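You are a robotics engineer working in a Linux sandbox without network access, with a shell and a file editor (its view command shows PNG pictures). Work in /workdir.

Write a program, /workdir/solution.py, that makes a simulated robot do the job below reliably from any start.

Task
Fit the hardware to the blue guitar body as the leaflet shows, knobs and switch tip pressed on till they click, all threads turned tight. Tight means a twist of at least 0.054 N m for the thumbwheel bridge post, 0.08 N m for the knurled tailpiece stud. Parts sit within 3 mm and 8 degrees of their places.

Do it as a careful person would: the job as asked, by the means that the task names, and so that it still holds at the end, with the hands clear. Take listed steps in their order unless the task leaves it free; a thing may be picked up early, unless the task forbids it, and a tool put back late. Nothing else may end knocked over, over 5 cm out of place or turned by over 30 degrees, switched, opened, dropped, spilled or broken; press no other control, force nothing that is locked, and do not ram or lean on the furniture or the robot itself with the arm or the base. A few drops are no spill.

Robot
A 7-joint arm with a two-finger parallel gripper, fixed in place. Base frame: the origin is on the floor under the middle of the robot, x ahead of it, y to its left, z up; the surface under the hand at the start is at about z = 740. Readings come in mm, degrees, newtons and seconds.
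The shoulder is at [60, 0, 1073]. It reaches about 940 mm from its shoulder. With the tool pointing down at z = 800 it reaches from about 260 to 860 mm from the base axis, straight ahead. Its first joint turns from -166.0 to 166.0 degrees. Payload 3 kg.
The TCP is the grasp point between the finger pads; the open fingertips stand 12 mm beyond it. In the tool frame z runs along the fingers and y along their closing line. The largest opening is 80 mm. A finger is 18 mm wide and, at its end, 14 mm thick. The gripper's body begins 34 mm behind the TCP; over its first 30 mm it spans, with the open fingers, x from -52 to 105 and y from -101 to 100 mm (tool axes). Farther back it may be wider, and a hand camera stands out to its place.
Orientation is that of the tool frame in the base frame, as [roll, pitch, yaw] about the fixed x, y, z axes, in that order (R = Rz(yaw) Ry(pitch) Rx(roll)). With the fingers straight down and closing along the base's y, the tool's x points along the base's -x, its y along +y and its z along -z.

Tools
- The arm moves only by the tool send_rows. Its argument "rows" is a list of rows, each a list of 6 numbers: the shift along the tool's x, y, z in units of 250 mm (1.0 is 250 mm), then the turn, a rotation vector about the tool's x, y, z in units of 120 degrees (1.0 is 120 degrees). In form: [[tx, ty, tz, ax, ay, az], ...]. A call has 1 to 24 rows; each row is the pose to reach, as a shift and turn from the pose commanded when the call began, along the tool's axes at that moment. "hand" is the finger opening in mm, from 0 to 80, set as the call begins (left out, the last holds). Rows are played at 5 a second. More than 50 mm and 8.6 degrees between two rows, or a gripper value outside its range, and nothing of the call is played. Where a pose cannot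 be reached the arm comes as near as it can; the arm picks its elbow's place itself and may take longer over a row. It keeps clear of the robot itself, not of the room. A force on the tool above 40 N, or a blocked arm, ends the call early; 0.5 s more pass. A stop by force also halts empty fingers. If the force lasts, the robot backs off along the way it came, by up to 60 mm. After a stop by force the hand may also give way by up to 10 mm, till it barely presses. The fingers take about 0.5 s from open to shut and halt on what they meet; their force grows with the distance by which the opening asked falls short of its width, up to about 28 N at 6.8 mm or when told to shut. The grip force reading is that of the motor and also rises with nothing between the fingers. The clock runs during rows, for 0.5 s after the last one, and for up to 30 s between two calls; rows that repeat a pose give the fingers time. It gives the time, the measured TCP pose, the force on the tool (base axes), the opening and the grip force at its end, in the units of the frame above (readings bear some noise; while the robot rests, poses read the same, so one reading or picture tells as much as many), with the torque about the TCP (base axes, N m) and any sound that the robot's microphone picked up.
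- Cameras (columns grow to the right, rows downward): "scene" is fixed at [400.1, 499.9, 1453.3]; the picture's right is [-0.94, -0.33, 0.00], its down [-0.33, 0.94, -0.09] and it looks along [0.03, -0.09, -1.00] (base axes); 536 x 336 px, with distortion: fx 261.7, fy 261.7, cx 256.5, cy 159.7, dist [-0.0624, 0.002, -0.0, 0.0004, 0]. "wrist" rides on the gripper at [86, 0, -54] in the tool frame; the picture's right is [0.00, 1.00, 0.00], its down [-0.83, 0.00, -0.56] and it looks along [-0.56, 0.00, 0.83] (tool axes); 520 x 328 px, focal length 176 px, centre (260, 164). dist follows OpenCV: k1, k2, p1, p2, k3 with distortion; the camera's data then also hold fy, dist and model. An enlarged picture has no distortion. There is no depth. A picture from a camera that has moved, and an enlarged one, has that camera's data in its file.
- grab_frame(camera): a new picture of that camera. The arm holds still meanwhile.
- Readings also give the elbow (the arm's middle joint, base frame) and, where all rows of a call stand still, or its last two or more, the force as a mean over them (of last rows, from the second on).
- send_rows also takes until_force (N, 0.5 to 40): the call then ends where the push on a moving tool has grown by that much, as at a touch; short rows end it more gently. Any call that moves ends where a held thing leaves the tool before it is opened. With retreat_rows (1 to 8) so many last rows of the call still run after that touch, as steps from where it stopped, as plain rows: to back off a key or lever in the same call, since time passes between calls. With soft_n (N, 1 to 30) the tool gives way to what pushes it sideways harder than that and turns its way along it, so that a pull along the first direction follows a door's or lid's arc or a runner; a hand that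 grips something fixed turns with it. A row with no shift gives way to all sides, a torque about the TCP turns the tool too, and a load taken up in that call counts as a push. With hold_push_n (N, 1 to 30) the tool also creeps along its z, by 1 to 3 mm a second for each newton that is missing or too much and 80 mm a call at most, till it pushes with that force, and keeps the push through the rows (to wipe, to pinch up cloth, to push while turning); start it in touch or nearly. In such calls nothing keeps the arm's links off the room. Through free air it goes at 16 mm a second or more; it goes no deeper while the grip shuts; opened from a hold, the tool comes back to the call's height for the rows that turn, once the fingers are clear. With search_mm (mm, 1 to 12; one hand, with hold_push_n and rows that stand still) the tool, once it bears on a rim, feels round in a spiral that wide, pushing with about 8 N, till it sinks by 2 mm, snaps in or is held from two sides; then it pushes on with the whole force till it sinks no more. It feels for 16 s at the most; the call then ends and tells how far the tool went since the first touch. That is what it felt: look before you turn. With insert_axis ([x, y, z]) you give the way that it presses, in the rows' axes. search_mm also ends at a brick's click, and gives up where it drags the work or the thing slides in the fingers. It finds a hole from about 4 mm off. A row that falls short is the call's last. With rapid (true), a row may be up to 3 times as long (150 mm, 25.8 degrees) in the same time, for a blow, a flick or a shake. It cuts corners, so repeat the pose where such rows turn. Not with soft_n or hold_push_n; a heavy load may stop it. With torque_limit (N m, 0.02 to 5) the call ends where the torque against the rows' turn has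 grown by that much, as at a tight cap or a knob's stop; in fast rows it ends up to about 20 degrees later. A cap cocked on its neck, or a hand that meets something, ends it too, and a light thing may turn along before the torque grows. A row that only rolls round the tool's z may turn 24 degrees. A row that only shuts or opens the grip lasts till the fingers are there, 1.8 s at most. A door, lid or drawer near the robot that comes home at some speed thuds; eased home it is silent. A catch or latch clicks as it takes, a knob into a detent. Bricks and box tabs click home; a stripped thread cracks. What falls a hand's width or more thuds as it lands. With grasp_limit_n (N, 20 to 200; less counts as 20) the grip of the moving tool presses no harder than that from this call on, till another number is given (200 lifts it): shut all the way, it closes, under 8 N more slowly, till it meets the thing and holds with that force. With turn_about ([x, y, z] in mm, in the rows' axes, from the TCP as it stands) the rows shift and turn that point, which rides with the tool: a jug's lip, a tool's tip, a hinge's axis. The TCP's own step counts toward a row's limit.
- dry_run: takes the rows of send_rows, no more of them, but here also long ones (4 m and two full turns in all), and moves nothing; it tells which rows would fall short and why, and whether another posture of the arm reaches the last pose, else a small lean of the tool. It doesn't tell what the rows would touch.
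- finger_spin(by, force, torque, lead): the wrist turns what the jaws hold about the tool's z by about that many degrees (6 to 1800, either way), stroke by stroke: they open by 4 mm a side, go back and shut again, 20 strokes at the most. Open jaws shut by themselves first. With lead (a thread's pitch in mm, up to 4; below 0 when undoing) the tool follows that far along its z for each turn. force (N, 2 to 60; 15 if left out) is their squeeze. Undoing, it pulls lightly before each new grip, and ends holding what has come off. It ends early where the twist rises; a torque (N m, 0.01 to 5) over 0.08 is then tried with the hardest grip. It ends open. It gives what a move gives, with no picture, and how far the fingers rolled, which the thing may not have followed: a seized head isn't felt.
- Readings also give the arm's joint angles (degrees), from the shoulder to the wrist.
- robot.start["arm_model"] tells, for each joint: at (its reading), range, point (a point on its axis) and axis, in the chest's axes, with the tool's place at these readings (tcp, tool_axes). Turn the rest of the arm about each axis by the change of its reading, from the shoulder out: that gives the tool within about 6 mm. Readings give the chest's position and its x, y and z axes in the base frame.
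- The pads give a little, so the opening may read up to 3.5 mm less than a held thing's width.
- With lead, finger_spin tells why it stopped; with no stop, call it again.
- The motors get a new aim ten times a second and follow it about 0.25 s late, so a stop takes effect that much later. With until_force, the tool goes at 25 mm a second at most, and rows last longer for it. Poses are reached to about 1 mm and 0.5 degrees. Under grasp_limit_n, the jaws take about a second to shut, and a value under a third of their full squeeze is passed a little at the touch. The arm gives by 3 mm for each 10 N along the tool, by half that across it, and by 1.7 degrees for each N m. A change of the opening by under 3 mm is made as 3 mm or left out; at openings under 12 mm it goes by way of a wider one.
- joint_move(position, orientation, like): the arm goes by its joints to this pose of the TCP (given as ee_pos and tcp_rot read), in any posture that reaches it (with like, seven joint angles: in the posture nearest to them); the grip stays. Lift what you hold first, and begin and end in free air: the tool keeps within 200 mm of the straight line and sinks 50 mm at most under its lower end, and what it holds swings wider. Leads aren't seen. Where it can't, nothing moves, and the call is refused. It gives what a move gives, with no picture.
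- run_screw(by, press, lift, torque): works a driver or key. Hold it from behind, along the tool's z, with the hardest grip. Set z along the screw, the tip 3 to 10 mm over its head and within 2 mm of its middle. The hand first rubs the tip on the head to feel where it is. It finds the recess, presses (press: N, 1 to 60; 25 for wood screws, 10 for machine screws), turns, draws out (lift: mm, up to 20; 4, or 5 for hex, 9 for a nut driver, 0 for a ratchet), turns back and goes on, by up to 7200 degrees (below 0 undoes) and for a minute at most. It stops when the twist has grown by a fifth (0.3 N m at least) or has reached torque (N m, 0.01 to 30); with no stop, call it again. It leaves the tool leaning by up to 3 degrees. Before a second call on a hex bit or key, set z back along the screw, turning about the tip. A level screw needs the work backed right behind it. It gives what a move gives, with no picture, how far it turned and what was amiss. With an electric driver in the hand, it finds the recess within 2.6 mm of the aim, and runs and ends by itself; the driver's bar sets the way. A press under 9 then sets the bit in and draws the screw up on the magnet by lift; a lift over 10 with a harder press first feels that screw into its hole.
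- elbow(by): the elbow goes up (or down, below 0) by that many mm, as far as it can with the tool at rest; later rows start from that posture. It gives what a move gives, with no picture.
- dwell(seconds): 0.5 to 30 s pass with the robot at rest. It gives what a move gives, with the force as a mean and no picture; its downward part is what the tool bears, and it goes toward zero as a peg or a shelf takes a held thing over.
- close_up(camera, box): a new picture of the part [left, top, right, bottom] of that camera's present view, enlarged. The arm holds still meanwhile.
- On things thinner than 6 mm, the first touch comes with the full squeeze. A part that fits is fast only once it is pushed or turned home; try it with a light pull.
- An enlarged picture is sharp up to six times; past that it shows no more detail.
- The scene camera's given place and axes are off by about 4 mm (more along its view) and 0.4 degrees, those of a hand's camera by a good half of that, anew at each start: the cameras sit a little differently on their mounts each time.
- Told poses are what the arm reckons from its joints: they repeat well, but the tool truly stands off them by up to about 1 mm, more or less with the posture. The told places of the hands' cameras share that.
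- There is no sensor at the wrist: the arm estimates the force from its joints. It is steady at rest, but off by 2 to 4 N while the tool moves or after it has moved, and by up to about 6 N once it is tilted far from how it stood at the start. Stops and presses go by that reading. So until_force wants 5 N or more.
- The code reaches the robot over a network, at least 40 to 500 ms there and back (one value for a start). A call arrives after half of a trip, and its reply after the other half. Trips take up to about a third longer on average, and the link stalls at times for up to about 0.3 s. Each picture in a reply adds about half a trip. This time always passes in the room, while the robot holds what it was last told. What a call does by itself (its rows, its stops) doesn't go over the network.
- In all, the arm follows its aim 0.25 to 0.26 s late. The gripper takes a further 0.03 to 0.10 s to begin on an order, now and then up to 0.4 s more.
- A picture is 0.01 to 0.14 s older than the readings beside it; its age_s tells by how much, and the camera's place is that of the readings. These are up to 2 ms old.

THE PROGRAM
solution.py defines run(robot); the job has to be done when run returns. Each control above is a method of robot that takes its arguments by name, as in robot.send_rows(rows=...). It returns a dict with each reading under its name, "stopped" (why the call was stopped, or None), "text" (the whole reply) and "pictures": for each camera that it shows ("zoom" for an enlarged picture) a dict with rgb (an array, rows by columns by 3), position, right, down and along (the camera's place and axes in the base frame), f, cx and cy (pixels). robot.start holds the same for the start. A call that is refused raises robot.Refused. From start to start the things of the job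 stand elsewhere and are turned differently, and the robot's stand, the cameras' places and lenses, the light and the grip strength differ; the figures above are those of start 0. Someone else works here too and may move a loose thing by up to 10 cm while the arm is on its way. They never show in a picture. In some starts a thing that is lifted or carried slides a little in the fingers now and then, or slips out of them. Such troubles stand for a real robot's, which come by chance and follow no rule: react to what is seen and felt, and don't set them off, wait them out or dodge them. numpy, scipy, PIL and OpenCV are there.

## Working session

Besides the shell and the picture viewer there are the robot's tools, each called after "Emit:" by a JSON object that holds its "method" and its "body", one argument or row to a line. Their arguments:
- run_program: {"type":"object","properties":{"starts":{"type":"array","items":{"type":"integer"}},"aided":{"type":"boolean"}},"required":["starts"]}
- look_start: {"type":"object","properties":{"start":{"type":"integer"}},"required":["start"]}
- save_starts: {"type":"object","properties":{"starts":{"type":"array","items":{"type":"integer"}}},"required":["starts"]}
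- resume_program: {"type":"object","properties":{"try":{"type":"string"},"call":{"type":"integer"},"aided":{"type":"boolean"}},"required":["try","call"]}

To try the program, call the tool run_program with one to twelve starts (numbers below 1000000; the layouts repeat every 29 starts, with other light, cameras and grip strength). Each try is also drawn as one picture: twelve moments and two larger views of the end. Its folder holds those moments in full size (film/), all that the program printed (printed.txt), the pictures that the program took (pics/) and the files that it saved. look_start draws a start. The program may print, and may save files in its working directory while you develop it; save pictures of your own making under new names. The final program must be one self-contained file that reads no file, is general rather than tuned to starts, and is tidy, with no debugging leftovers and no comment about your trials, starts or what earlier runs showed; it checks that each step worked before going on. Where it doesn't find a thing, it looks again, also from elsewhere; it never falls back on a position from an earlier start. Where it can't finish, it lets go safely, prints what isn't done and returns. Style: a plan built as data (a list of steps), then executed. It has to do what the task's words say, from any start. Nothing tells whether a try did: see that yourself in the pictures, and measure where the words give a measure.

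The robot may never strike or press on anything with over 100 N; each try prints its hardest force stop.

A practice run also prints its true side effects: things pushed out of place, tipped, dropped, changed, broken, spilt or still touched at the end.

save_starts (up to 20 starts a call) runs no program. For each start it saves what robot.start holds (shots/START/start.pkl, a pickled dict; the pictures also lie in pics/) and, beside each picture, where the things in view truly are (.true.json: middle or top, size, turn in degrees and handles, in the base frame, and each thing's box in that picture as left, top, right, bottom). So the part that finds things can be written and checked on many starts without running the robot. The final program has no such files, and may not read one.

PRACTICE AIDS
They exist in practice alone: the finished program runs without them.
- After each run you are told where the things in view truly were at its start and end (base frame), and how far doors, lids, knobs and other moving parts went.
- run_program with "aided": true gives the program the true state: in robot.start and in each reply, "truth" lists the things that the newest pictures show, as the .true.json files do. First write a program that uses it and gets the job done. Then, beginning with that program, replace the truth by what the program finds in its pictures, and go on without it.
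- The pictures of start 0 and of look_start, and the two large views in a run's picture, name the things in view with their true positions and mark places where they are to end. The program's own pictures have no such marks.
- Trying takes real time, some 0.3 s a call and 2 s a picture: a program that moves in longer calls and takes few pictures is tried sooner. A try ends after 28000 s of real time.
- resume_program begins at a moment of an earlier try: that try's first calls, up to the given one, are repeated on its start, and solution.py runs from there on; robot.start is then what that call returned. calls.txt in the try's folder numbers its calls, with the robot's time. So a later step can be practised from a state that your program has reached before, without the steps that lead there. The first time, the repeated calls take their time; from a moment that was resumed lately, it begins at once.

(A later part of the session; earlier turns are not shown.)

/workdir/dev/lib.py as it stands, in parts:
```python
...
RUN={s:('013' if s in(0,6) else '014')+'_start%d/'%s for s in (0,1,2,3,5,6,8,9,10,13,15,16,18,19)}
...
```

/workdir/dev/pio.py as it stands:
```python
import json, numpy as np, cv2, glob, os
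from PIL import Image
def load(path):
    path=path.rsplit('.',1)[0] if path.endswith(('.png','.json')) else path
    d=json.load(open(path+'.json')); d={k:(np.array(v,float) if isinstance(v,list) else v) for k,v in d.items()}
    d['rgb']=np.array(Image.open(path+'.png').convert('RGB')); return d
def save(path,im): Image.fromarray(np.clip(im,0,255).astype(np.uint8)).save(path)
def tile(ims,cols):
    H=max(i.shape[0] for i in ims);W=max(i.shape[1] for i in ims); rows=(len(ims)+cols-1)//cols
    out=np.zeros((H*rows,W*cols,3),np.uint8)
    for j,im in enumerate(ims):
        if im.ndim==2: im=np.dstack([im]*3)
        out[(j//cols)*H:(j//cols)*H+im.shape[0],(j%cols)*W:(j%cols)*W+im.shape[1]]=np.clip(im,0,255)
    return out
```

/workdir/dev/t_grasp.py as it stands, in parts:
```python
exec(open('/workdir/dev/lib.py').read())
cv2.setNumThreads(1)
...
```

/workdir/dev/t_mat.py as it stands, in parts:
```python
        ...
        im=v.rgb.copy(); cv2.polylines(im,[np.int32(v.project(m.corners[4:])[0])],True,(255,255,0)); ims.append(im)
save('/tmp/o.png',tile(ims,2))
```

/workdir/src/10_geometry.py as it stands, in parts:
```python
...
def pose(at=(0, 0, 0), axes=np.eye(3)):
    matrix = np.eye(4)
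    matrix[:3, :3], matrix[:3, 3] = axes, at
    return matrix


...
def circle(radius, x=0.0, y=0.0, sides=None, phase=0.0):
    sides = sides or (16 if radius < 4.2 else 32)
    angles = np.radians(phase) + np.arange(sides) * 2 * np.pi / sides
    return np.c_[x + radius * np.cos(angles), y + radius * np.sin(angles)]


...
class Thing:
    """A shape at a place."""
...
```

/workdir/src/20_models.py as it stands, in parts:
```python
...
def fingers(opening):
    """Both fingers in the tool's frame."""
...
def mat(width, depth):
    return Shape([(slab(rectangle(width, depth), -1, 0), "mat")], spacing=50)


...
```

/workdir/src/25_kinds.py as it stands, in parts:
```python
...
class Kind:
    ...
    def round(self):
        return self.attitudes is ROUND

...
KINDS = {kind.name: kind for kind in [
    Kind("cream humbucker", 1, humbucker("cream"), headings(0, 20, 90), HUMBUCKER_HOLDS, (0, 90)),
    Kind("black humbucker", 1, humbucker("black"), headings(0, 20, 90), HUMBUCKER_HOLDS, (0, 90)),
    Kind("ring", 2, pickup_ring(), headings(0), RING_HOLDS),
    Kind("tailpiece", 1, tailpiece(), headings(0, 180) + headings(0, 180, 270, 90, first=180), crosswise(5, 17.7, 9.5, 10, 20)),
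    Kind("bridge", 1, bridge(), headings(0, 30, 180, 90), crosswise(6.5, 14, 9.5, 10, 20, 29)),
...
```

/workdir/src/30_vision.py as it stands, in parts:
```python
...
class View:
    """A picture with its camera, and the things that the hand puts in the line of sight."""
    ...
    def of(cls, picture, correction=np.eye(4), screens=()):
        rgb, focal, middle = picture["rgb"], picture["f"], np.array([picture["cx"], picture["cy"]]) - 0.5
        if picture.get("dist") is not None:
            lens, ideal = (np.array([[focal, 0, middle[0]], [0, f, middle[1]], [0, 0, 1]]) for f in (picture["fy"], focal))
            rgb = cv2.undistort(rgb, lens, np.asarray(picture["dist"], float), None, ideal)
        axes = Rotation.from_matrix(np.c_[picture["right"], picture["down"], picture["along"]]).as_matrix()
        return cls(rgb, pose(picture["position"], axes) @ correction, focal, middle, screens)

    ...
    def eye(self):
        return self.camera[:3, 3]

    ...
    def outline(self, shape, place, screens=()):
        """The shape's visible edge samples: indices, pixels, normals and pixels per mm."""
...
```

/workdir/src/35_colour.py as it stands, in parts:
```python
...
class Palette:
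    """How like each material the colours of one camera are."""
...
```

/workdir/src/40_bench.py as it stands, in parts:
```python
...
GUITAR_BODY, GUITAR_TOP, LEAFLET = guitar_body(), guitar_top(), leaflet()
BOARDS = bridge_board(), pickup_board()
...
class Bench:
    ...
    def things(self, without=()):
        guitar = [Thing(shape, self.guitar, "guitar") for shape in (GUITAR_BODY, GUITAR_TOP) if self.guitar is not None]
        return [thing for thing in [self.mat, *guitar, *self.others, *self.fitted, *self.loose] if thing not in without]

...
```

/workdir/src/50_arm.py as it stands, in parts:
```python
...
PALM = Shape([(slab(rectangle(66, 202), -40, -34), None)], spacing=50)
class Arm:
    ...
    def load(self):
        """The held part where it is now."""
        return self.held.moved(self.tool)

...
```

Emit:
{"method": "run_program", "body": {
  "starts": [4,7,14,0]
}}

```text
start 4: the program ran to its end; ended at 1636 s after 970 calls; force stops 0; side effects: none; picture: runs/015_start4/film.png
truly, at the start (base frame, mm): blue guitar body middle [455.0, 390.0, 771.0], turned -47.0 degrees; cream humbucker middle [640.0, 147.0, 763.0], turned -44.0 degrees; pickup ring middle [702.0, 242.0, 752.0], turned -67.0 degrees; black humbucker middle [674.0, 93.0, 763.0], turned 148.0 degrees; pickup ring middle [819.0, 189.0, 753.0], turned -79.0 degrees; guitar bridge middle [274.0, 606.0, 761.0], turned 170.0 degrees; gold tailpiece middle [291.0, 723.0, 757.0], turned 146.0 degrees; switch washer middle [594.0, 90.0, 758.0], turned -44.0 degrees; thumbwheel bridge post middle [157.0, 598.0, 761.0], turned -92.0 degrees; knurled tailpiece stud middle [233.0, 726.0, 761.0], turned -43.0 degrees; thumbwheel bridge post middle [120.0,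 530.0, 761.0], turned -35.0 degrees; knurled tailpiece stud middle [160.0, 460.0, 752.0], turned 39.0 degrees; gold volume knob middle [356.0, 661.0, 756.0], turned -107.0 degrees; black tone knob middle [181.0, 542.0, 756.0], turned -165.0 degrees; gold volume knob middle [216.0, 634.0, 756.0], turned 129.0 degrees; black tone knob middle [183.0, 672.0, 756.0], turned -44.0 degrees
truly, at the end (base frame, mm): blue guitar body middle [454.0, 389.0, 771.0], turned -46.0 degrees; cream humbucker middle [517.0, 326.0, 780.0], turned 134.0 degrees; pickup ring middle [518.0, 325.0, 787.0], turned 134.0 degrees; black humbucker middle [452.0, 395.0, 780.0], turned -47.0 degrees; pickup ring middle [452.0, 395.0, 787.0], turned 133.0 degrees; guitar bridge middle [274.0, 606.0, 761.0], turned 170.0 degrees; gold tailpiece middle [291.0, 723.0, 757.0], turned 146.0 degrees; switch washer middle [594.0, 90.0, 758.0], turned -44.0 degrees; thumbwheel bridge post middle [449.0, 451.0, 789.0], turned 19.0 degrees; knurled tailpiece stud middle [359.0, 431.0, 787.0], turned -26.0 degrees; thumbwheel bridge post middle [125.0, 552.0, 756.0], turned -31.0 degrees; knurled tailpiece stud middle [418.0, 488.0, 787.0], turned 13.0 degrees; gold volume knob middle [356.0, 661.0, 756.0], turned -107.0 degrees; black tone knob middle [181.0, 542.0, 756.0], turned -165.0 degrees; gold volume knob middle [216.0, 634.0, 756.0], turned 128.0 degrees; black tone knob middle [183.0, 672.0, 756.0], turned -44.0 degrees
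Trouble: the guitar is not where it was.
Trouble: the guitar is not where it was.
Trouble: the post does not show under the fingers.
Trouble: the fingers met something on their way to the post.
Trouble: the fingers met something on their way to the post.
Trouble: the fingers met something on their way to the post.
Trouble: the post does not sit as it should.
The post is not where it was.
The post is not where it was.
The post is not where it was.
Trouble: the fingers did not get a proper hold of the post.
Trouble: the post does not show under the fingers.
Not done: post, post, bridge, tailpiece, gold knob, gold knob, black knob, black knob, washer, tip.

start 7: the program ran to its end; ended at 1509 s after 790 calls; force stops 0; side effects: none; picture: runs/015_start7/film.png
truly, at the start (base frame, mm): blue guitar body middle [521.0, -16.0, 771.0], turned -88.0 degrees; cream humbucker middle [446.0, -309.0, 763.0], turned -94.0 degrees; pickup ring middle [560.0, -317.0, 752.0], turned -94.0 degrees; black humbucker middle [441.0, -381.0, 763.0], turned -94.0 degrees; pickup ring middle [556.0, -389.0, 752.0], turned -94.0 degrees; guitar bridge middle [497.0, 311.0, 761.0], turned -112.0 degrees; gold tailpiece middle [558.0, 365.0, 763.0], turned -90.0 degrees; switch washer middle [372.0, -311.0, 758.0], turned -94.0 degrees; thumbwheel bridge post middle [638.0, 317.0, 752.0], turned -18.0 degrees; knurled tailpiece stud middle [352.0, 352.0, 761.0], turned -179.0 degrees; thumbwheel bridge post middle [412.0, 392.0, 761.0], turned 3.0 degrees; knurled tailpiece stud middle [639.0, 409.0, 752.0], turned 16.0 degrees; gold volume knob middle [359.0, 391.0, 756.0], turned 76.0 degrees; black tone knob middle [418.0, 312.0, 756.0], turned -86.0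 degrees; gold volume knob middle [365.0, 249.0, 752.0], turned -87.0 degrees; black tone knob middle [525.0, 407.0, 756.0], turned -176.0 degrees
truly, at the end (base frame, mm): blue guitar body middle [521.0, -15.0, 771.0], turned -88.0 degrees; cream humbucker middle [527.0, -104.0, 780.0], turned 92.0 degrees; pickup ring middle [526.0, -105.0, 787.0], turned 92.0 degrees; black humbucker middle [523.0, -9.0, 780.0], turned 92.0 degrees; pickup ring middle [523.0, -9.0, 787.0], turned 92.0 degrees; guitar bridge middle [497.0, 311.0, 761.0], turned -112.0 degrees; gold tailpiece middle [558.0, 365.0, 763.0], turned -90.0 degrees; switch washer middle [372.0, -311.0, 758.0], turned -94.0 degrees; thumbwheel bridge post middle [638.0, 317.0, 752.0], turned -18.0 degrees; knurled tailpiece stud middle [561.0, 82.0, 787.0], turned -34.0 degrees; thumbwheel bridge post middle [412.0, 392.0, 761.0], turned 3.0 degrees; knurled tailpiece stud middle [588.0, 80.0, 796.0], turned -67.0 degrees; gold volume knob middle [359.0, 391.0, 756.0], turned 76.0 degrees; black tone knob middle [418.0, 312.0, 756.0], turned -86.0 degrees; gold volume knob middle [365.0, 249.0, 752.0], turned -87.0 degrees; black tone knob middle [525.0, 407.0, 756.0], turned -176.0 degrees
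Trouble: the guitar is not where it was.
Trouble: the guitar is not where it was.
Trouble: the guitar is not where it was.
Trouble: the arm fell short (None).
Trouble: the arm fell short (None).
Trouble: the arm fell short (None).
Trouble: the arm fell short (None).
Not done: stud, stud, post, post, bridge, tailpiece, gold knob, gold knob, black knob, black knob, washer, tip.

start 14: the program ran to its end; ended at 1437 s after 848 calls; force stops 2, the hardest at 40 N; side effects: none; picture: runs/015_start14/film.png
truly, at the start (base frame, mm): blue guitar body middle [491.0, 2.0, 771.0], turned -90.0 degrees; cream humbucker middle [443.0, -283.0, 763.0], turned -94.0 degrees; pickup ring middle [558.0, -292.0, 752.0], turned -94.0 degrees; black humbucker middle [440.0, -409.0, 760.0], turned 0.0 degrees; pickup ring middle [509.0, -362.0, 752.0], turned 100.0 degrees; guitar bridge middle [464.0, 344.0, 763.0], turned -89.0 degrees; gold tailpiece middle [600.0, 381.0, 758.0], turned 105.0 degrees; switch washer middle [370.0, -284.0, 758.0], turned -94.0 degrees; thumbwheel bridge post middle [616.0, 320.0, 761.0], turned -18.0 degrees; knurled tailpiece stud middle [436.0, 257.0, 761.0], turned 60.0 degrees; thumbwheel bridge post middle [416.0, 422.0, 752.0], turned -11.0 degrees; knurled tailpiece stud middle [346.0, 258.0, 752.0], turned -9.0 degrees; gold volume knob middle [347.0, 416.0, 747.0], turned 82.0 degrees; black tone knob middle [381.0, 332.0, 756.0], turned -1.0 degrees; gold volume knob middle [392.0, 251.0, 756.0], turned -101.0 degrees; black tone knob middle [600.0, 253.0, 756.0], turned 143.0 degrees
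truly, at the end (base frame, mm): blue guitar body middle [490.0, 2.0, 771.0], turned -90.0 degrees; cream humbucker middle [494.0, -86.0, 780.0], turned 90.0 degrees; pickup ring middle [494.0, -86.0, 787.0], turned 90.0 degrees; black humbucker middle [493.0, 8.0, 780.0], turned -90.0 degrees; pickup ring middle [493.0, 7.0, 787.0], turned -90.0 degrees; guitar bridge middle [492.0, 51.0, 795.0], turned -89.0 degrees; gold tailpiece middle [492.0, 98.0, 792.0], turned -90.0 degrees; switch washer middle [586.0, -136.0, 785.0], turned 19.0 degrees; knurled tailpiece stud middle [533.0, 99.0, 787.0], turned 160.0 degrees; knurled tailpiece stud middle [451.0, 98.0, 787.0], turned 162.0 degrees; gold volume knob middle [410.0, 48.0, 793.0], turned 11.0 degrees; black tone knob middle [410.0, 120.0, 793.0], turned -114.0 degrees; gold volume knob middle [366.0, 69.0, 793.0], turned -135.0 degrees; black tone knob middle [369.0, 141.0, 793.0], turned -129.0 degrees; switch tip middle [586.0, -136.0, 802.0], turned 96.0 degrees; hardware leaflet middle [828.0, -1.0, 873.0], turned -92.0 degrees
Trouble: the wrist was stopped (stopped in row 7: the force on the tool passed its limit at 40 N (the readings are from after the stop); the commanded pose is now the measured one).
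All the hardware is fitted.

start 0: the program ran to its end; ended at 1487 s after 798 calls; force stops 0; side effects: none; picture: runs/015_start0/film.png
truly, at the start (base frame, mm): blue guitar body middle [457.0, 379.0, 771.0], turned -44.0 degrees; cream humbucker middle [638.0, 144.0, 763.0], turned -45.0 degrees; pickup ring middle [719.0, 226.0, 752.0], turned -45.0 degrees; black humbucker middle [708.0, 111.0, 763.0], turned 25.0 degrees; pickup ring middle [814.0, 160.0, 752.0], turned -171.0 degrees; guitar bridge middle [353.0, 666.0, 746.0], turned 177.0 degrees; gold tailpiece middle [232.0, 738.0, 755.0], turned -142.0 degrees; switch washer middle [590.0, 88.0, 758.0], turned -45.0 degrees; thumbwheel bridge post middle [172.0, 455.0, 752.0], turned 22.0 degrees; knurled tailpiece stud middle [232.0, 646.0, 761.0], turned -58.0 degrees; thumbwheel bridge post middle [238.0, 575.0, 758.0], turned 71.0 degrees; knurled tailpiece stud middle [118.0, 513.0, 761.0], turned -52.0 degrees; gold volume knob middle [65.0, 560.0, 756.0], turned -175.0 degrees; black tone knob middle [190.0, 509.0, 756.0], turned 28.0 degrees; gold volume knob middle [93.0, 611.0, 756.0], turned -37.0 degrees; black tone knob middle [155.0, 570.0, 756.0], turned -120.0 degrees
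truly, at the end (base frame, mm): blue guitar body middle [457.0, 379.0, 771.0], turned -44.0 degrees; cream humbucker middle [523.0, 319.0, 780.0], turned 136.0 degrees; pickup ring middle [455.0, 385.0, 787.0], turned -44.0 degrees; black humbucker middle [455.0, 385.0, 780.0], turned -44.0 degrees; pickup ring middle [524.0, 319.0, 787.0], turned 135.0 degrees; guitar bridge middle [353.0, 666.0, 746.0], turned 177.0 degrees; gold tailpiece middle [232.0, 738.0, 755.0], turned -142.0 degrees; switch washer middle [590.0, 88.0, 758.0], turned -45.0 degrees; thumbwheel bridge post middle [172.0, 455.0, 752.0], turned 22.0 degrees; knurled tailpiece stud middle [440.0, 485.0, 791.0], turned -62.0 degrees; thumbwheel bridge post middle [238.0, 575.0, 758.0], turned 71.0 degrees; knurled tailpiece stud middle [418.0, 477.0, 787.0], turned -100.0 degrees; gold volume knob middle [65.0, 560.0, 756.0], turned -175.0 degrees; black tone knob middle [190.0, 509.0, 756.0], turned 28.0 degrees; gold volume knob middle [93.0, 611.0, 756.0], turned -37.0 degrees; black tone knob middle [155.0, 570.0, 756.0], turned -120.0 degrees
Trouble: the black humbucker slipped out of the fingers.
The black humbucker is not where it was.
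Trouble: the guitar is not where it was.
Trouble: the guitar is not where it was.
Trouble: the guitar is not where it was.
Trouble: the arm fell short (None).
Trouble: the arm fell short (None).
Trouble: the arm fell short (None).
Trouble: the arm fell short (None).
Not done: stud, stud, post, post, bridge, tailpiece, gold knob, gold knob, black knob, black knob, washer, tip.
```

```bash
cd /workdir && grep -v "found\|stroke" runs/015_start14/notes.txt | cut -c1-170
```

```text
#56 p17 t71 STEP 0 black humbucker
#63 p19 t113 inspect black humbucker ([441 -409.7 761.3] 11 [0.85 0.51 1.23])
#63 p19 t113 pick black humbucker 11 w 37.5 51.5 cost 0 tool [-0.19 -0.01 -0.98] held [0 0 -1] [0 -0 31.5] park None
#68 p20 t120 glance [-0.2 -0.4 -0.1] 494 780
#81 p22 t142 grip [0.1 -0 0.3] [0 0.1 -0.1] (0.61 0.61)
#83 p23 t144 register [0.03 0.53 -0.24] 581 777
#85 p23 t150 lowered [-0.4 -0.5] -16.8
#94 p25 t160 register [-0 -0.03 0.44] 426 656
#94 p25 t160 confirm black humbucker [0.6 -0.1 0.2] [-0.1 -1.5 -0.1] 787 1373
#94 p25 t160 STEP 1 cream humbucker
#101 p27 t170 inspect cream humbucker ([443.3 -283.9 763.2] 0 [0.97 0.52 1.51])
#101 p27 t170 pick cream humbucker 0 w 37.5 51.5 cost 0 tool [-0 -0 -1] held [0 0 -1] [0 -0 31.5] park None
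#106 p28 t177 glance [0.2 0.5 0] 475 783
#119 p30 t198 grip [0.1 -0.3 -0.1] [-0.1 -0.6 -0] (0.59 0.6)
#121 p31 t200 register [-1.35 -0 -0.11] 303 490
#123 p31 t205 lowered [0 0.3] -16.8
#132 p33 t215 register [0.18 -0.27 0.15] 296 416
#132 p33 t215 confirm cream humbucker [-1 1.1 0.2] [0.1 1.1 0.3] 661 1197
#132 p33 t215 STEP 2 ring
#139 p35 t229 inspect ring ([508.9 -361.6 752.1] 0 [0.98 0.68 1.81])
#139 p35 t229 pick ring 0 w 49 63 cost 0.4 tool [-0 0 -1] held [0 0 -1] [0 -0 13.3] park None
#144 p36 t238 glance [-0.3 -0.9 -0.1] 678 760
#157 p38 t260 grip [-0.8 -0 -0.5] [0.1 0 -0.2] (0.84 0.84)
#159 p39 t261 register [0.25 0.83 -0.42] 1119 1768
#161 p39 t266 lowered [-0.2 -0.4] -0.3
#170 p41 t276 register [-0.29 0.01 0.01] 1163 2064
#170 p41 t276 confirm ring [-0.3 0.2 -0.3] [0.2 -0.9 0.3] 530 808
#170 p41 t276 STEP 3 ring
#177 p43 t284 inspect ring ([558.5 -290.9 752] 0 [1 0.66 1.58])
#177 p43 t284 pick ring 0 w 49 63 cost 0 tool [0 0 -1] held [0 0 -1] [0 -0 13.3] park None
#182 p44 t289 glance [-0.3 -0.7 -0.2] 472 528
#195 p46 t311 grip [-0.4 -0.1 -0.4] [0.2 -0.6 0.1] (0.82 0.82)
#197 p47 t312 register [0.84 -1.43 0.81] 760 1517
#199 p47 t317 lowered [-0.3 -0.6] -1
#208 p49 t327 register [-0.25 -0.34 0.49] 835 1741
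#208 p49 t327 confirm ring [0.3 -0.1 -0.5] [0 1 -0.2] 413 769
#208 p49 t327 STEP 4 stud
#215 p51 t335 inspect stud ([436 256.7 760.9] 0 [0.99 0.7 1.95])
#215 p51 t335 pick stud 0 w 14.8 28.8 cost 0 tool [0 -0 -1] held [0 0 -1] [0 -0 24] park None
#220 p52 t342 glance [-0.2 0.3 0] 124 153
#233 p54 t364 grip [0.1 -0.1 0.1] [0 0.4 -0] (0.8 0.79)
#235 p55 t366 register [-0.75 1.28 -0.01] 112 384
#235 p55 t366 register [-1.49 2.45 -0.25] 132 393
#238 p55 t370 lowered [-0.4 0.2] -1.1
#240 p55 t374 at roll < thread_takes < screw < carry_out < _carry2
#240 p55 t374 PRINT Trouble: the wrist was stopped (stopped in row 7: the force on the tool passed its limit at 40 N (the readings are from after the stop); the commanded
#243 p55 t379 STEP 4 stud
#250 p57 t385 inspect stud ([534 98.7 795] 0 [0.71 0.67 1.6])
#258 p57 t403 pull 0 (-4 1.4 -7.2)
#286 p57 t494 twist the twist at the wrist rose to the torque asked for 2
#297 p59 t506 register [0 -0 0] 0 0
#297 p59 t506 register [1.69 -0.72 -0.06] 18 34
#297 p59 t506 confirm stud [0.1 -0.3 -0.4] [-0.8 -0 -0] 121 195
#297 p59 t506 STEP 5 stud
#304 p61 t514 inspect stud ([346.8 258.4 751.9] 0 [0.85 0.57 1.53])
#304 p61 t514 pick stud 0 w 14.8 28.8 cost 0 tool [0 0 -1] held [0 0 -1] [-0 -0 24] park None
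#309 p62 t520 glance [-0.8 -0.5 0] 121 153
#322 p64 t543 grip [-0.5 -0 -0.2] [0 0.7 -0] (0.82 0.81)
#324 p65 t544 register [-1.41 -0.17 -0.8] 232 344
#327 p65 t549 lowered [0.3 0.2] -1.6
#330 p65 t555 pull 0.1 (-3.4 -1.6 -11.4)
#361 p65 t656 twist the twist at the wrist rose to the torque asked for 1
#372 p67 t670 register [1.33 -0.08 -0.03] 85 121
#372 p67 t670 confirm stud [-0.4 -0.3 0.4] [-0.1 -1 -0] 121 195
#372 p67 t670 STEP 6 post
#379 p69 t678 inspect post ([416.5 421.4 752] 0 [0.81 0.54 1.36])
#379 p69 t678 pick post 0 w 4 18 cost 0 tool [-0 0 -1] held [0 0 -1] [0 -0 25.5] park None
#384 p70 t684 glance [-0.4 0.4 -0] 95 128
#397 p72 t707 grip [-0.4 -0 -0] [0 -0.2 -0] (0.79 0.79)
#399 p73 t708 register [-1.05 -0.24 -0.18] 888 1614
#401 p73 t712 lowered [-0.7 -0.4] -3.5
#404 p73 t718 pull 0.1 (2.5 0.5 -11.9)
#431 p73 t800 twist the twist at the wrist rose to the torque asked for 2
#442 p75 t812 register [0.85 0.29 0.1] 83 145
#442 p75 t812 confirm post [-0.1 -0.2 -0.2] [-0.5 0.4 0] 104 206
#442 p75 t812 STEP 7 post
#450 p77 t822 inspect post ([616.1 319.8 762] 0 [0.79 0.49 1.25])
#450 p77 t822 pick post 0 w 4 18 cost 0 tool [0 -0 -1] held [0 0 -1] [0 -0 25.5] park None
#455 p78 t830 glance [-0.2 -1.1 -0] 97 128
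#468 p80 t853 grip [0.1 -0 0.1] [0 -0.3 0] (0.76 0.78)
#470 p81 t854 register [-1.06 -0.28 0.03] 958 1965
#473 p81 t859 lowered [-0.3 0.1] -2.6
#476 p81 t866 pull 0 (1.5 3.4 -10.4)
#507 p81 t964 twist the twist at the wrist rose to the torque asked for 0
#518 p83 t978 register [0.28 -0.39 -2.66] 253 380
#518 p83 t978 confirm post [0.3 0.2 2.5] [0.4 -0.5 0] 146 232
#525 p85 t986 register [-0.23 0.74 2.27] 293 511
#525 p85 t986 confirm post [-0.4 -0.5 0] [-0.1 -0 0] 129 192
#525 p85 t986 STEP 8 bridge
#532 p87 t994 inspect bridge ([464.1 344.5 762.6] 0 [0.6 0.5 1.08])
#532 p87 t994 pick bridge 0 w 14 28 cost 0 tool [0 0 -1] held [0 0 -1] [0 -0 16] park None
#537 p88 t1002 glance [0.4 -0.3 -0.1] 383 634
#549 p90 t1019 grip [-0.6 -0 0] [0 0.1 -0] (0.66 0.65)
#551 p91 t1021 register [0.19 -0.72 -0.38] 1737 3200
#554 p91 t1027 lowered [0.1 0] 5.4
#563 p93 t1037 register [0.41 0.52 0.47] 1857 3683
#563 p93 t1037 confirm bridge [-0.6 -0.3 -1] [-0.4 0.3 0.2] 301 416
#563 p93 t1037 STEP 9 tailpiece
#570 p95 t1047 inspect tailpiece ([600.4 381.6 757.4] 17 [0.74 0.5 1.09])
#570 p95 t1047 pick tailpiece 17 w 17.7 31.7 cost 0 tool [-0.07 0.28 -0.96] held [0 0 -1] [0 -0 14.5] park None
#575 p96 t1054 glance [0.3 -0.2 -0] 260 438
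#588 p98 t1076 grip [-0.1 -0.1 0.4] [-0 -0.1 -0.1] (0.62 0.64)
#590 p99 t1077 register [0.41 -0.47 0.92] 964 2040
#593 p99 t1082 lowered [0.1 -0.2] -0.7
#606 p101 t1099 register [0.6 -0.11 -0.47] 1056 1943
#606 p101 t1099 confirm tailpiece [-0.9 0.2 -0.3] [-0 -1.6 -0.3] 234 380
#606 p101 t1099 STEP 10 gold knob
#613 p103 t1109 inspect gold knob ([347.4 415.7 747.5] 0 [0.76 0.58 1.41])
#613 p103 t1109 pick gold knob 0 w 24.8 38.8 cost 0 tool [-0 0 -1] held [0 0 -1] [0 -0 14.5] park None
#618 p104 t1116 glance [-0.4 -0.3 0] 187 245
#631 p106 t1134 grip [-0.3 -0 -0.2] [0 0.2 0] (0.77 0.77)
#633 p107 t1136 register [-1.11 -0.35 0.22] 793 1778
#636 p107 t1141 lowered [-0.2 -0.2] 10.8
#637 p107 t1144 heard snap
#637 p107 t1144 searched 2
#637 p107 t1144 pressed 2 True
#646 p109 t1154 register [1.15 -0.13 0.58] 155 245
#646 p109 t1154 confirm gold knob [-1.5 -0.6 -0.5] [-1.3 -0.2 -0] 189 252
#646 p109 t1154 STEP 11 gold knob
#653 p111 t1162 inspect gold knob ([392.6 250.7 756.3] 0 [0.8 0.65 1.59])
#653 p111 t1162 pick gold knob 0 w 24.8 38.8 cost 0 tool [0 0 -1] held [0 0 -1] [0 -0 14.5] park None
#658 p112 t1168 glance [-0.8 0.7 0] 193 247
#671 p114 t1186 grip [0.2 -0 0.1] [-0 0.7 0] (0.81 0.81)
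#673 p115 t1187 register [-1.18 -0.7 0.71] 303 966
#676 p115 t1192 lowered [-0.7 -0.1] 9.8
#677 p115 t1198 searched 2
#678 p115 t1201 heard snap
#678 p115 t1201 pressed 0.6 True
#687 p117 t1212 register [-0.18 -1.46 0.04] 42 100
#687 p117 t1212 confirm gold knob [-0.9 2 -0.9] [0 0.2 -0] 122 199
#687 p117 t1212 STEP 12 black knob
#695 p119 t1222 inspect black knob ([380.4 331.6 756.7] 4 [0.64 0.62 1.28])
#695 p119 t1222 pick black knob 4 w 24.8 38.8 cost 0 tool [0.07 0 -1] held [0 0 -1] [0 -0 14.5] park None
#700 p120 t1229 glance [0.1 0.3 0] 136 243
#713 p122 t1248 grip [0.2 -0 0.3] [0 -4.2 0] (0.86 0.86)
#715 p123 t1250 register [-0.69 0.35 -0.25] 308 1086
#715 p123 t1250 register [-1.51 2.09 -1.61] 382 926
#718 p123 t1256 lowered [0 0.4] 3.3
#719 p123 t1259 heard snap
#719 p123 t1259 pressed 1.9 True
#728 p125 t1270 register [0.45 -0.02 0.53] 173 425
#728 p125 t1270 confirm black knob [-0.5 -0.4 0.2] [0.4 -0.8 0] 244 430
#728 p125 t1270 STEP 13 black knob
#736 p127 t1280 inspect black knob ([599.1 254.1 756.5] 0 [0.61 0.59 1.28])
#736 p127 t1280 pick black knob 0 w 24.8 38.8 cost 0 tool [-0 0 -1] held [0 0 -1] [-0 -0 14.5] park None
#741 p128 t1286 glance [0.4 -0.2 0] 199 245
#754 p130 t1306 grip [0.1 0 0.1] [0.1 0.4 -0] (0.82 0.82)
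#756 p131 t1307 register [0.71 0.3 0.21] 451 916
#758 p131 t1312 lowered [-0.4 0.1] 2.3
#759 p131 t1314 heard snap
#759 p131 t1314 pressed 1.4 True
#768 p133 t1324 register [0.63 0.33 -0.31] 205 375
#768 p133 t1324 confirm black knob [-0.5 -0.5 -0.3] [-1.8 -0.7 -0] 212 321
#768 p133 t1324 STEP 14 washer
#776 p135 t1334 inspect washer ([369.7 -284 758.1] 0 [0.72 0.7 1.53])
#776 p135 t1334 pick washer 0 w 33.8 47.8 cost 0 tool [0 -0 -1] held [0 0 -1] [0 -0 10.5] park None
#781 p136 t1340 glance [0.2 0.3 0] 165 173
#793 p138 t1359 grip [0.1 -0 0] [0.1 0 0] (0.82 0.82)
#795 p139 t1361 register [-0.23 -1.04 0.01] 320 665
#798 p139 t1368 lowered [0.4 -0.4] 1.5
#807 p141 t1378 register [0.14 0.34 -0.43] 129 274
#807 p141 t1378 confirm washer [-0.4 0.6 0.3] [2.6 1.4 -0] 174 298
#807 p141 t1378 STEP 15 tip
#814 p143 t1386 inspect tip ([640.1 -289.2 748.4] 0 [0.67 0.59 1.3])
#814 p143 t1386 pick tip 0 w 10 24 cost 0.4 tool [-0 0 -1] held [0 0 -1] [-0 -0 15] park None
#819 p144 t1393 glance [-0.5 0.8 0] 67 76
#832 p146 t1412 grip [-1 -0 -0.3] [0 0.6 -0] (0.83 0.85)
#834 p147 t1413 register [0.02 -0.28 0.98] 460 806
#837 p147 t1418 lowered [-0.6 -0] 14.7
#838 p147 t1422 heard snap
#838 p147 t1422 pressed 7.2 True
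#847 p149 t1433 register [-0.04 0.21 -1.12] 239 401
#847 p149 t1433 confirm tip [-0.5 -0.2 0.4] [-0.4 1.9 -0] 84 127
#848 p149 t1437 PRINT All the hardware is fitted.
#848 p149 t1437 END cpu 109
```

View /workdir/runs/015_start14/film.png

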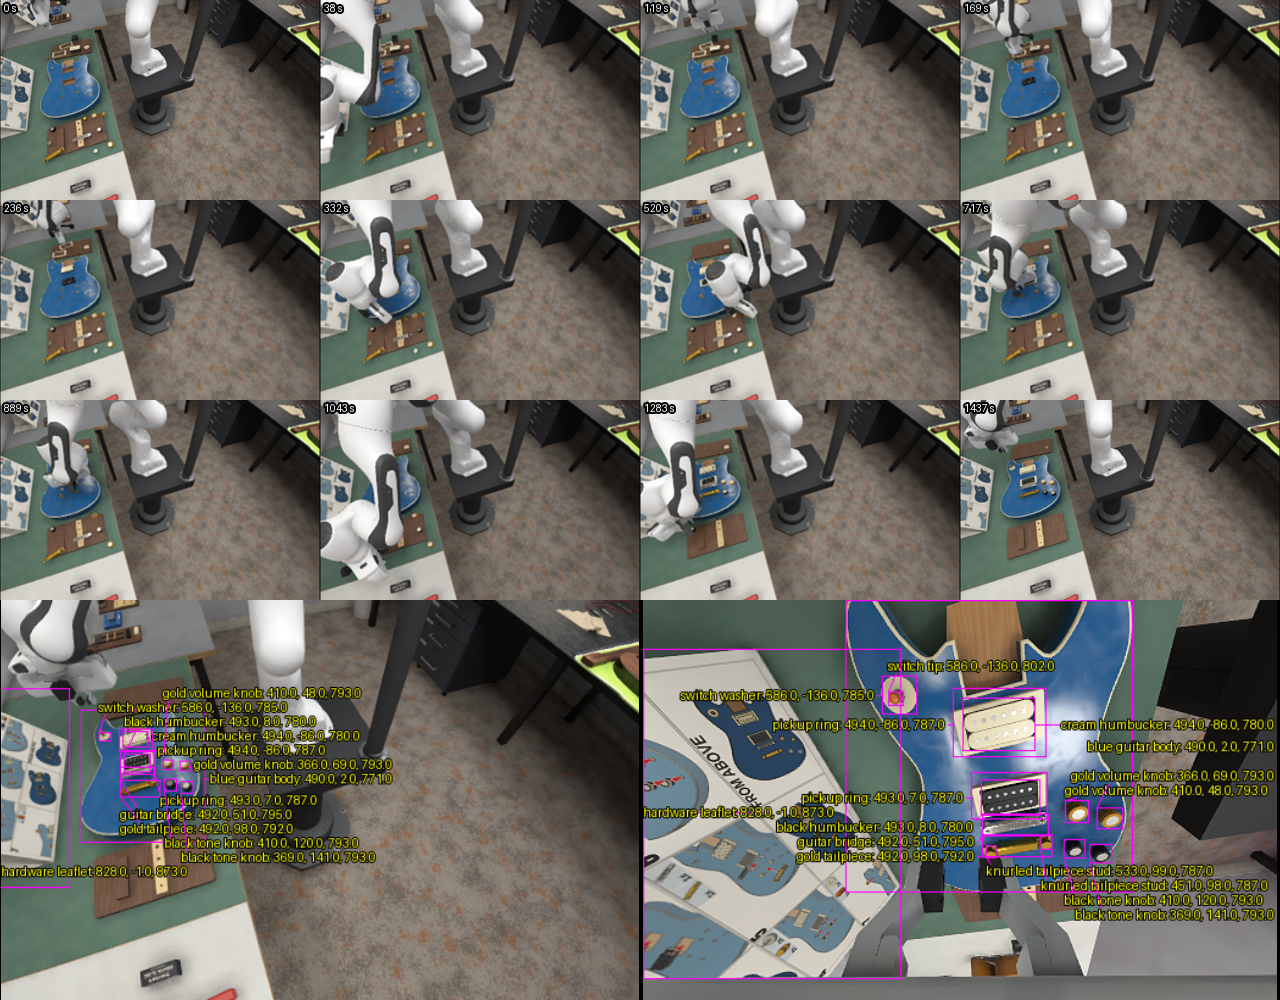

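```bash
cd /workdir && sed -n '236,246p' runs/015_start14/mycalls.txt | cut -c1-250; grep -n "limit at" runs/015_start14/mycalls.txt | cut -c1-220; for s in 7 0; do echo == $s; awk '/STEP 4/{f=1} f' runs/015_start$s/notes.txt | grep -v "found\|stroke" | cut -c1-130 | head -42; done
```

```text
#236 t367.2 cpu0.1 send_rows {'rows': 2} [534.3, 99.7, 813.5] [-179.9, 0.1, 30.4] F[-1.3, 1.2, 1.0] w13.9 q[2, 19, 9, 140, -8, 22, -193]  
#237 t368.9 cpu0.0 send_rows {'rows': 7, 'until_force': 6} [534.8, 100.0, 808.5] [-179.9, 0.1, 30.4] F[-0.5, 1.0, 2.2] w13.9 q[2, 20, 9, 140, -8, 22, -193]  stopped in row 5: the force on the tool changed by as much as was asked; the commanded pose n
#238 t370.4 cpu0.0 send_rows {'rows': 4, 'until_force': 7} [534.7, 99.7, 808.5] [-179.9, 0.1, 30.4] F[-1.2, 0.2, 2.3] w13.9 q[2, 20, 9, 140, -8, 22, -193]  stopped in row 4: the force on the tool changed by as much as was asked; the commanded pose no
#239 t372.2 cpu0.0 send_rows {'rows': 6, 'hold_push_n': 4.5} [535.2, 99.6, 808.4] [-179.5, 0.4, 30.9] F[-0.8, 0.0, 4.1] w13.9 q[1, 20, 9, 139, -8, 22, -194]  
#240 t374.1 cpu0.0 send_rows {'rows': 14, 'hand': 0.0} [533.3, 99.0, 808.2] [179.3, 0.8, -52.5] F[-2.5, 0.2, 2.0] w13.9 q[18, 19, -6, 139, 6, 22, -120]  stopped in row 7: the force on the tool passed its limit at 40 N (the readings are from after the
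#241 t375.3 cpu0.0 send_rows {'rows': 8, 'until_force': 12} [533.4, 98.8, 808.1] [179.2, 0.8, -52.3] F[-0.2, 0.5, -0.6] w13.9 q[18, 19, -6, 139, 6, 23, -120]  stopped in row 3: the force on the tool changed by as much as was asked; the commanded pose
#242 t376.6 cpu0.0 send_rows {'rows': 1, 'hand': 20.8} [534.3, 98.3, 807.9] [179.2, 0.8, -52.3] F[-0.3, -0.1, 0.7] w20.9 q[18, 20, -6, 139, 6, 23, -120]  
#243 t378.8 cpu0.0 send_rows {'rows': 8, 'until_force': 12} [533.7, 98.1, 848.8] [179.3, 0.7, -52.3] F[0.3, 0.4, -0.1] w20.9 q[18, 13, -6, 140, 4, 28, -119]  
#244 t379.9 cpu0.1 send_rows {'rows': 1} [533.4, 97.8, 875.4] [179.2, 0.8, -52.3] F[-0.6, 0.4, -0.4] w20.9 q[18, 9, -7, 140, 3, 32, -118]  
#245 t381.1 cpu0.0 joint_move {} [557.8, 181.9, 876.2] [179.8, 0.1, -52.4] F[-1.4, -0.1, 0.6] w20.9 q[18, 15, 2, 131, -1, 34, -107]  
#246 t382.3 cpu0.0 dwell {'seconds': 0.5} [557.9, 181.7, 876.4] [179.8, 0.1, -52.4] F[-1.0, 0.1, 0.6] w20.9 q[18, 15, 2, 131, -1, 34, -107]  
240:#240 t374.1 cpu0.0 send_rows {'rows': 14, 'hand': 0.0} [533.3, 99.0, 808.2] [179.3, 0.8, -52.5] F[-2.5, 0.2, 2.0] w13.9 q[18, 19, -6, 139, 6, 22, -120]  stopped in row 7: the force on the tool passed its limit at 40 
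594:#594 t1083.6 cpu0.0 send_rows {'rows': 1, 'hand': 23.7} [491.4, 117.0, 796.5] [179.8, 0.1, -179.5] F[1.2, 0.0, 0.6] w23.6 q[16, 18, 0, 147, 1, 16, 14]  stopped in row 1: the force on the tool passed its limit at 40 N
== 7
#211 p49 t369 STEP 4 stud
#218 p51 t378 inspect stud ([352 352.3 760.6] 0 [0.83 0.73 1.87])
#218 p51 t378 pick stud 0 w 14.8 28.8 cost 0 tool [-0 0 -1] held [0 0 -1] [0 -0 24] park None
#223 p52 t385 glance [-0 -0.2 -0] 124 153
#236 p54 t410 grip [-0.4 0 -0.2] [-0 0.4 0] (0.81 0.81)
#238 p55 t412 register [-0.24 0.74 -0.55] 165 225
#241 p55 t417 lowered [-0.3 -0] -1
#244 p55 t423 pull 0 (-1.6 0.7 -8)
#275 p55 t528 twist the twist at the wrist rose to the torque asked for 8
#286 p57 t542 register [0 -0 0] 0 0
#286 p57 t542 register [0 -0 0] 0 0
#286 p57 t542 at register < confirm < verify < carry_out < _carry2
#286 p57 t542 PRINT Trouble: the guitar is not where it was.
#288 p57 t546 STEP 4 stud
#295 p59 t554 inspect stud ([561.8 81.8 786.9] 0 [0.31 0.72 1.03])
#303 p59 t574 pull 0.1 (0.9 0.5 -7.3)
#320 p59 t621 twist the twist at the wrist rose to the torque asked for 2
#331 p61 t636 register [0 -0 0] 0 0
#331 p61 t636 register [0 -0 0] 0 0
#331 p61 t636 at register < confirm < verify < carry_out < _carry2
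#331 p61 t636 PRINT Trouble: the guitar is not where it was.
#333 p61 t640 STEP 4 stud
#340 p63 t650 inspect stud ([561.9 81.8 786.8] 0 [0.27 0.75 1.06])
#348 p63 t669 pull 0 (3.4 -0.7 -8.9)
#365 p63 t716 twist the twist at the wrist rose to the torque asked for 2
#376 p65 t731 register [0 -0 0] 0 0
#376 p65 t731 register [0 -0 0] 0 0
#376 p65 t731 at register < confirm < verify < carry_out < _carry2
#376 p65 t731 PRINT Trouble: the guitar is not where it was.
#510 p104 t961 STEP 4 stud
#518 p106 t1008 inspect stud ([639.3 408.5 751.5] 0 [0.74 0.78 1.89])
#518 p106 t1008 pick stud 0 w 14.8 28.8 cost 0 tool [0 0 -1] held [0 0 -1] [-0 -0 24] park None
#523 p107 t1016 glance [-0 0.1 -0] 122 154
#536 p109 t1038 grip [0.4 0.1 0.3] [-0 -1.4 0] (0.79 0.8)
#538 p110 t1040 register [-0.41 0.45 0.43] 148 371
#539 p110 t1042 at expect < slide < lower < screw < carry_out
#539 p110 t1042 PRINT Trouble: the arm fell short (None).
#544 p111 t1050 grip [-0.1 -0 0.2] [-0 0.6 0] (0.79 0.79)
#548 p111 t1057 STEP 4 stud
#555 p113 t1065 inspect stud ([584.2 86.6 795.8] 0 [0.68 0.73 1.73])
#555 p113 t1065 pick stud 0 w 14.8 28.8 cost 0 tool [-0 0 -1] held [0 0 -1] [0 -0 24] park None
#560 p114 t1073 glance [-0.1 0.1 0] 126 153
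== 0
#239 p55 t416 STEP 4 stud
#246 p57 t426 inspect stud ([117.6 514 761.1] 0 [0.95 0.73 1.98])
#246 p57 t426 pick stud 0 w 14.8 28.8 cost 0 tool [-0 0 -1] held [0 0 -1] [0 -0 24] park None
#251 p58 t433 glance [-0.1 -0.2 0] 114 153
#264 p60 t453 grip [0.4 -0.1 0.2] [0.1 0.4 -0] (0.77 0.78)
#266 p61 t454 register [0.06 -0.19 -0.36] 205 375
#269 p61 t460 lowered [0.3 0.3] -1.6
#272 p61 t466 pull 0.1 (4.5 2.2 -5.1)
#302 p61 t568 twist the twist at the wrist rose to the torque asked for 2
#313 p63 t583 register [-0 0 -0] 0 0
#313 p63 t583 register [-0 0 -0] 0 0
#313 p63 t583 at register < confirm < verify < carry_out < _carry2
#313 p63 t583 PRINT Trouble: the guitar is not where it was.
#315 p63 t587 STEP 4 stud
#322 p65 t595 inspect stud ([417.8 477.6 788.1] 0 [0.32 0.73 1.05])
#330 p65 t615 pull 0 (2.1 2.1 -9.5)
#346 p65 t661 twist the twist at the wrist rose to the torque asked for 2
#357 p67 t675 register [-0 0 -0] 0 0
#357 p67 t675 register [-0 0 -0] 0 0
#357 p67 t675 at register < confirm < verify < carry_out < _carry2
#357 p67 t675 PRINT Trouble: the guitar is not where it was.
#359 p67 t680 STEP 4 stud
#366 p69 t687 inspect stud ([417.9 477.3 788.1] 0 [0.33 0.71 1.01])
#374 p69 t707 pull 0 (1.8 0.8 -7.5)
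#390 p69 t753 twist the twist at the wrist rose to the torque asked for 2
#401 p71 t767 register [-0 0 -0] 0 0
#401 p71 t767 register [-0 0 -0] 0 0
#401 p71 t767 at register < confirm < verify < carry_out < _carry2
#401 p71 t767 PRINT Trouble: the guitar is not where it was.
#529 p110 t984 STEP 4 stud
#537 p112 t1027 inspect stud ([231.2 646.8 761.2] 0 [0.68 0.67 1.58])
#537 p112 t1027 pick stud 0 w 14.8 28.8 cost 0 tool [-0 -0 -1] held [0 0 -1] [-0 -0 24] park None
#542 p113 t1037 glance [-0.3 -0.4 0] 123 153
#555 p115 t1060 grip [-0.2 0 0] [-0 0.6 -0] (0.79 0.78)
#557 p116 t1062 register [-0.07 -0.2 -0.3] 132 373
#558 p116 t1063 at expect < slide < lower < screw < carry_out
#558 p116 t1063 PRINT Trouble: the arm fell short (None).
#563 p117 t1076 grip [-0.7 0 -0.1] [-0 -2.4 0] (0.77 0.76)
#567 p117 t1083 STEP 4 stud
#574 p119 t1092 inspect stud ([442.6 496.9 796.3] 0 [0.77 0.65 1.63])
#574 p119 t1092 pick stud 0 w 14.8 28.8 cost 0 tool [0 0 -1] held [0 0 -1] [0 -0 24] park None
#579 p120 t1100 glance [-0.1 -0.4 0] 124 153
```

```bash
cd /workdir && cat >> dev/lib.py <<'E'
def tryof(d):
    D=pickle.load(open(f'/workdir/runs/{d}/log.pkl','rb')); return D
def benchof(S):
    b=Bench(); b.mat=Thing(mat(*S['mat'][1]),S['mat'][0]); b.guitar=S['guitar']; b.others=[Thing(LEAFLET if k<0 else BOARDS[k],P,n) for n,P,k in S['others']]
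    b.loose=[Thing(KINDS[n].shape,P,n) for n,P in S['loose']]; b.fitted=[Thing(KINDS[n].shape,P,n) for n,P in S['fitted']]; return b
def viewof(D,k):
    "k counts from 1 as in the notes"
    n,q,r,S=D['pics'][k-1]; q=dict(q); q['rgb']=cv2.imdecode(q.pop('jpg'),1)[...,::-1].copy(); T=pose(r['ee_pos'],Rotation.from_euler('xyz',r['tcp_rot'],degrees=True).as_matrix())
    sc=[Thing(fingers(round(max(r['width'],0),1)),T),Thing(PALM,T)]
    if S and S['held']: sc.append(Thing(KINDS[S['held'][0]].shape,T@S['held'][1],S['held'][0]))
    v=View.of(q,S['corr'] if S else np.eye(4),sc); v.tool=T; v.state=S; return v
def paletteof(D):
    return Palette(viewof(D,1))
E
cat > dev/see.py <<'E'
# see.py RUN k k ...   (k+ : draw with the state of the next picture; k- raw)
exec(open('/workdir/dev/lib.py').read())
ims=[]
for a in sys.argv[1:]:
    if '_' in a: D=tryof(a); name=a; continue
    k=int(a.rstrip('+-')); v=viewof(D,k); S=D['pics'][min(k-1+a.count('+'),len(D['pics'])-1)][3]; im=v.rgb.copy()
    if S and not a.endswith('-'):
        b=benchof(S); sc=v.screens; T=b.things()[1:]
        for t in T:
            c,px,n,s=v.outline(t.shape,t.place,[u for u in T if u is not t and u.shape is not GUITAR_BODY])
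            for p in px: cv2.circle(im,tuple(int(x) for x in np.round(p)),0,(255,0,0),-1)
        if len(sc)>2:
            v.screens=sc[:1]
            for p in v.outline(sc[2].shape,sc[2].place)[1]: cv2.circle(im,tuple(int(x) for x in np.round(p)),0,(0,255,0),-1)
    cv2.putText(im,f'{name[-8:]} {a}',(5,18),0,.55,(255,255,0),2); ims.append(im)
save('/tmp/o.png',tile(ims,3))
E
python dev/see.py 015_start14 53 55 59 121 123 117 015_start7 53 55 63
```

```text
(no output)
```

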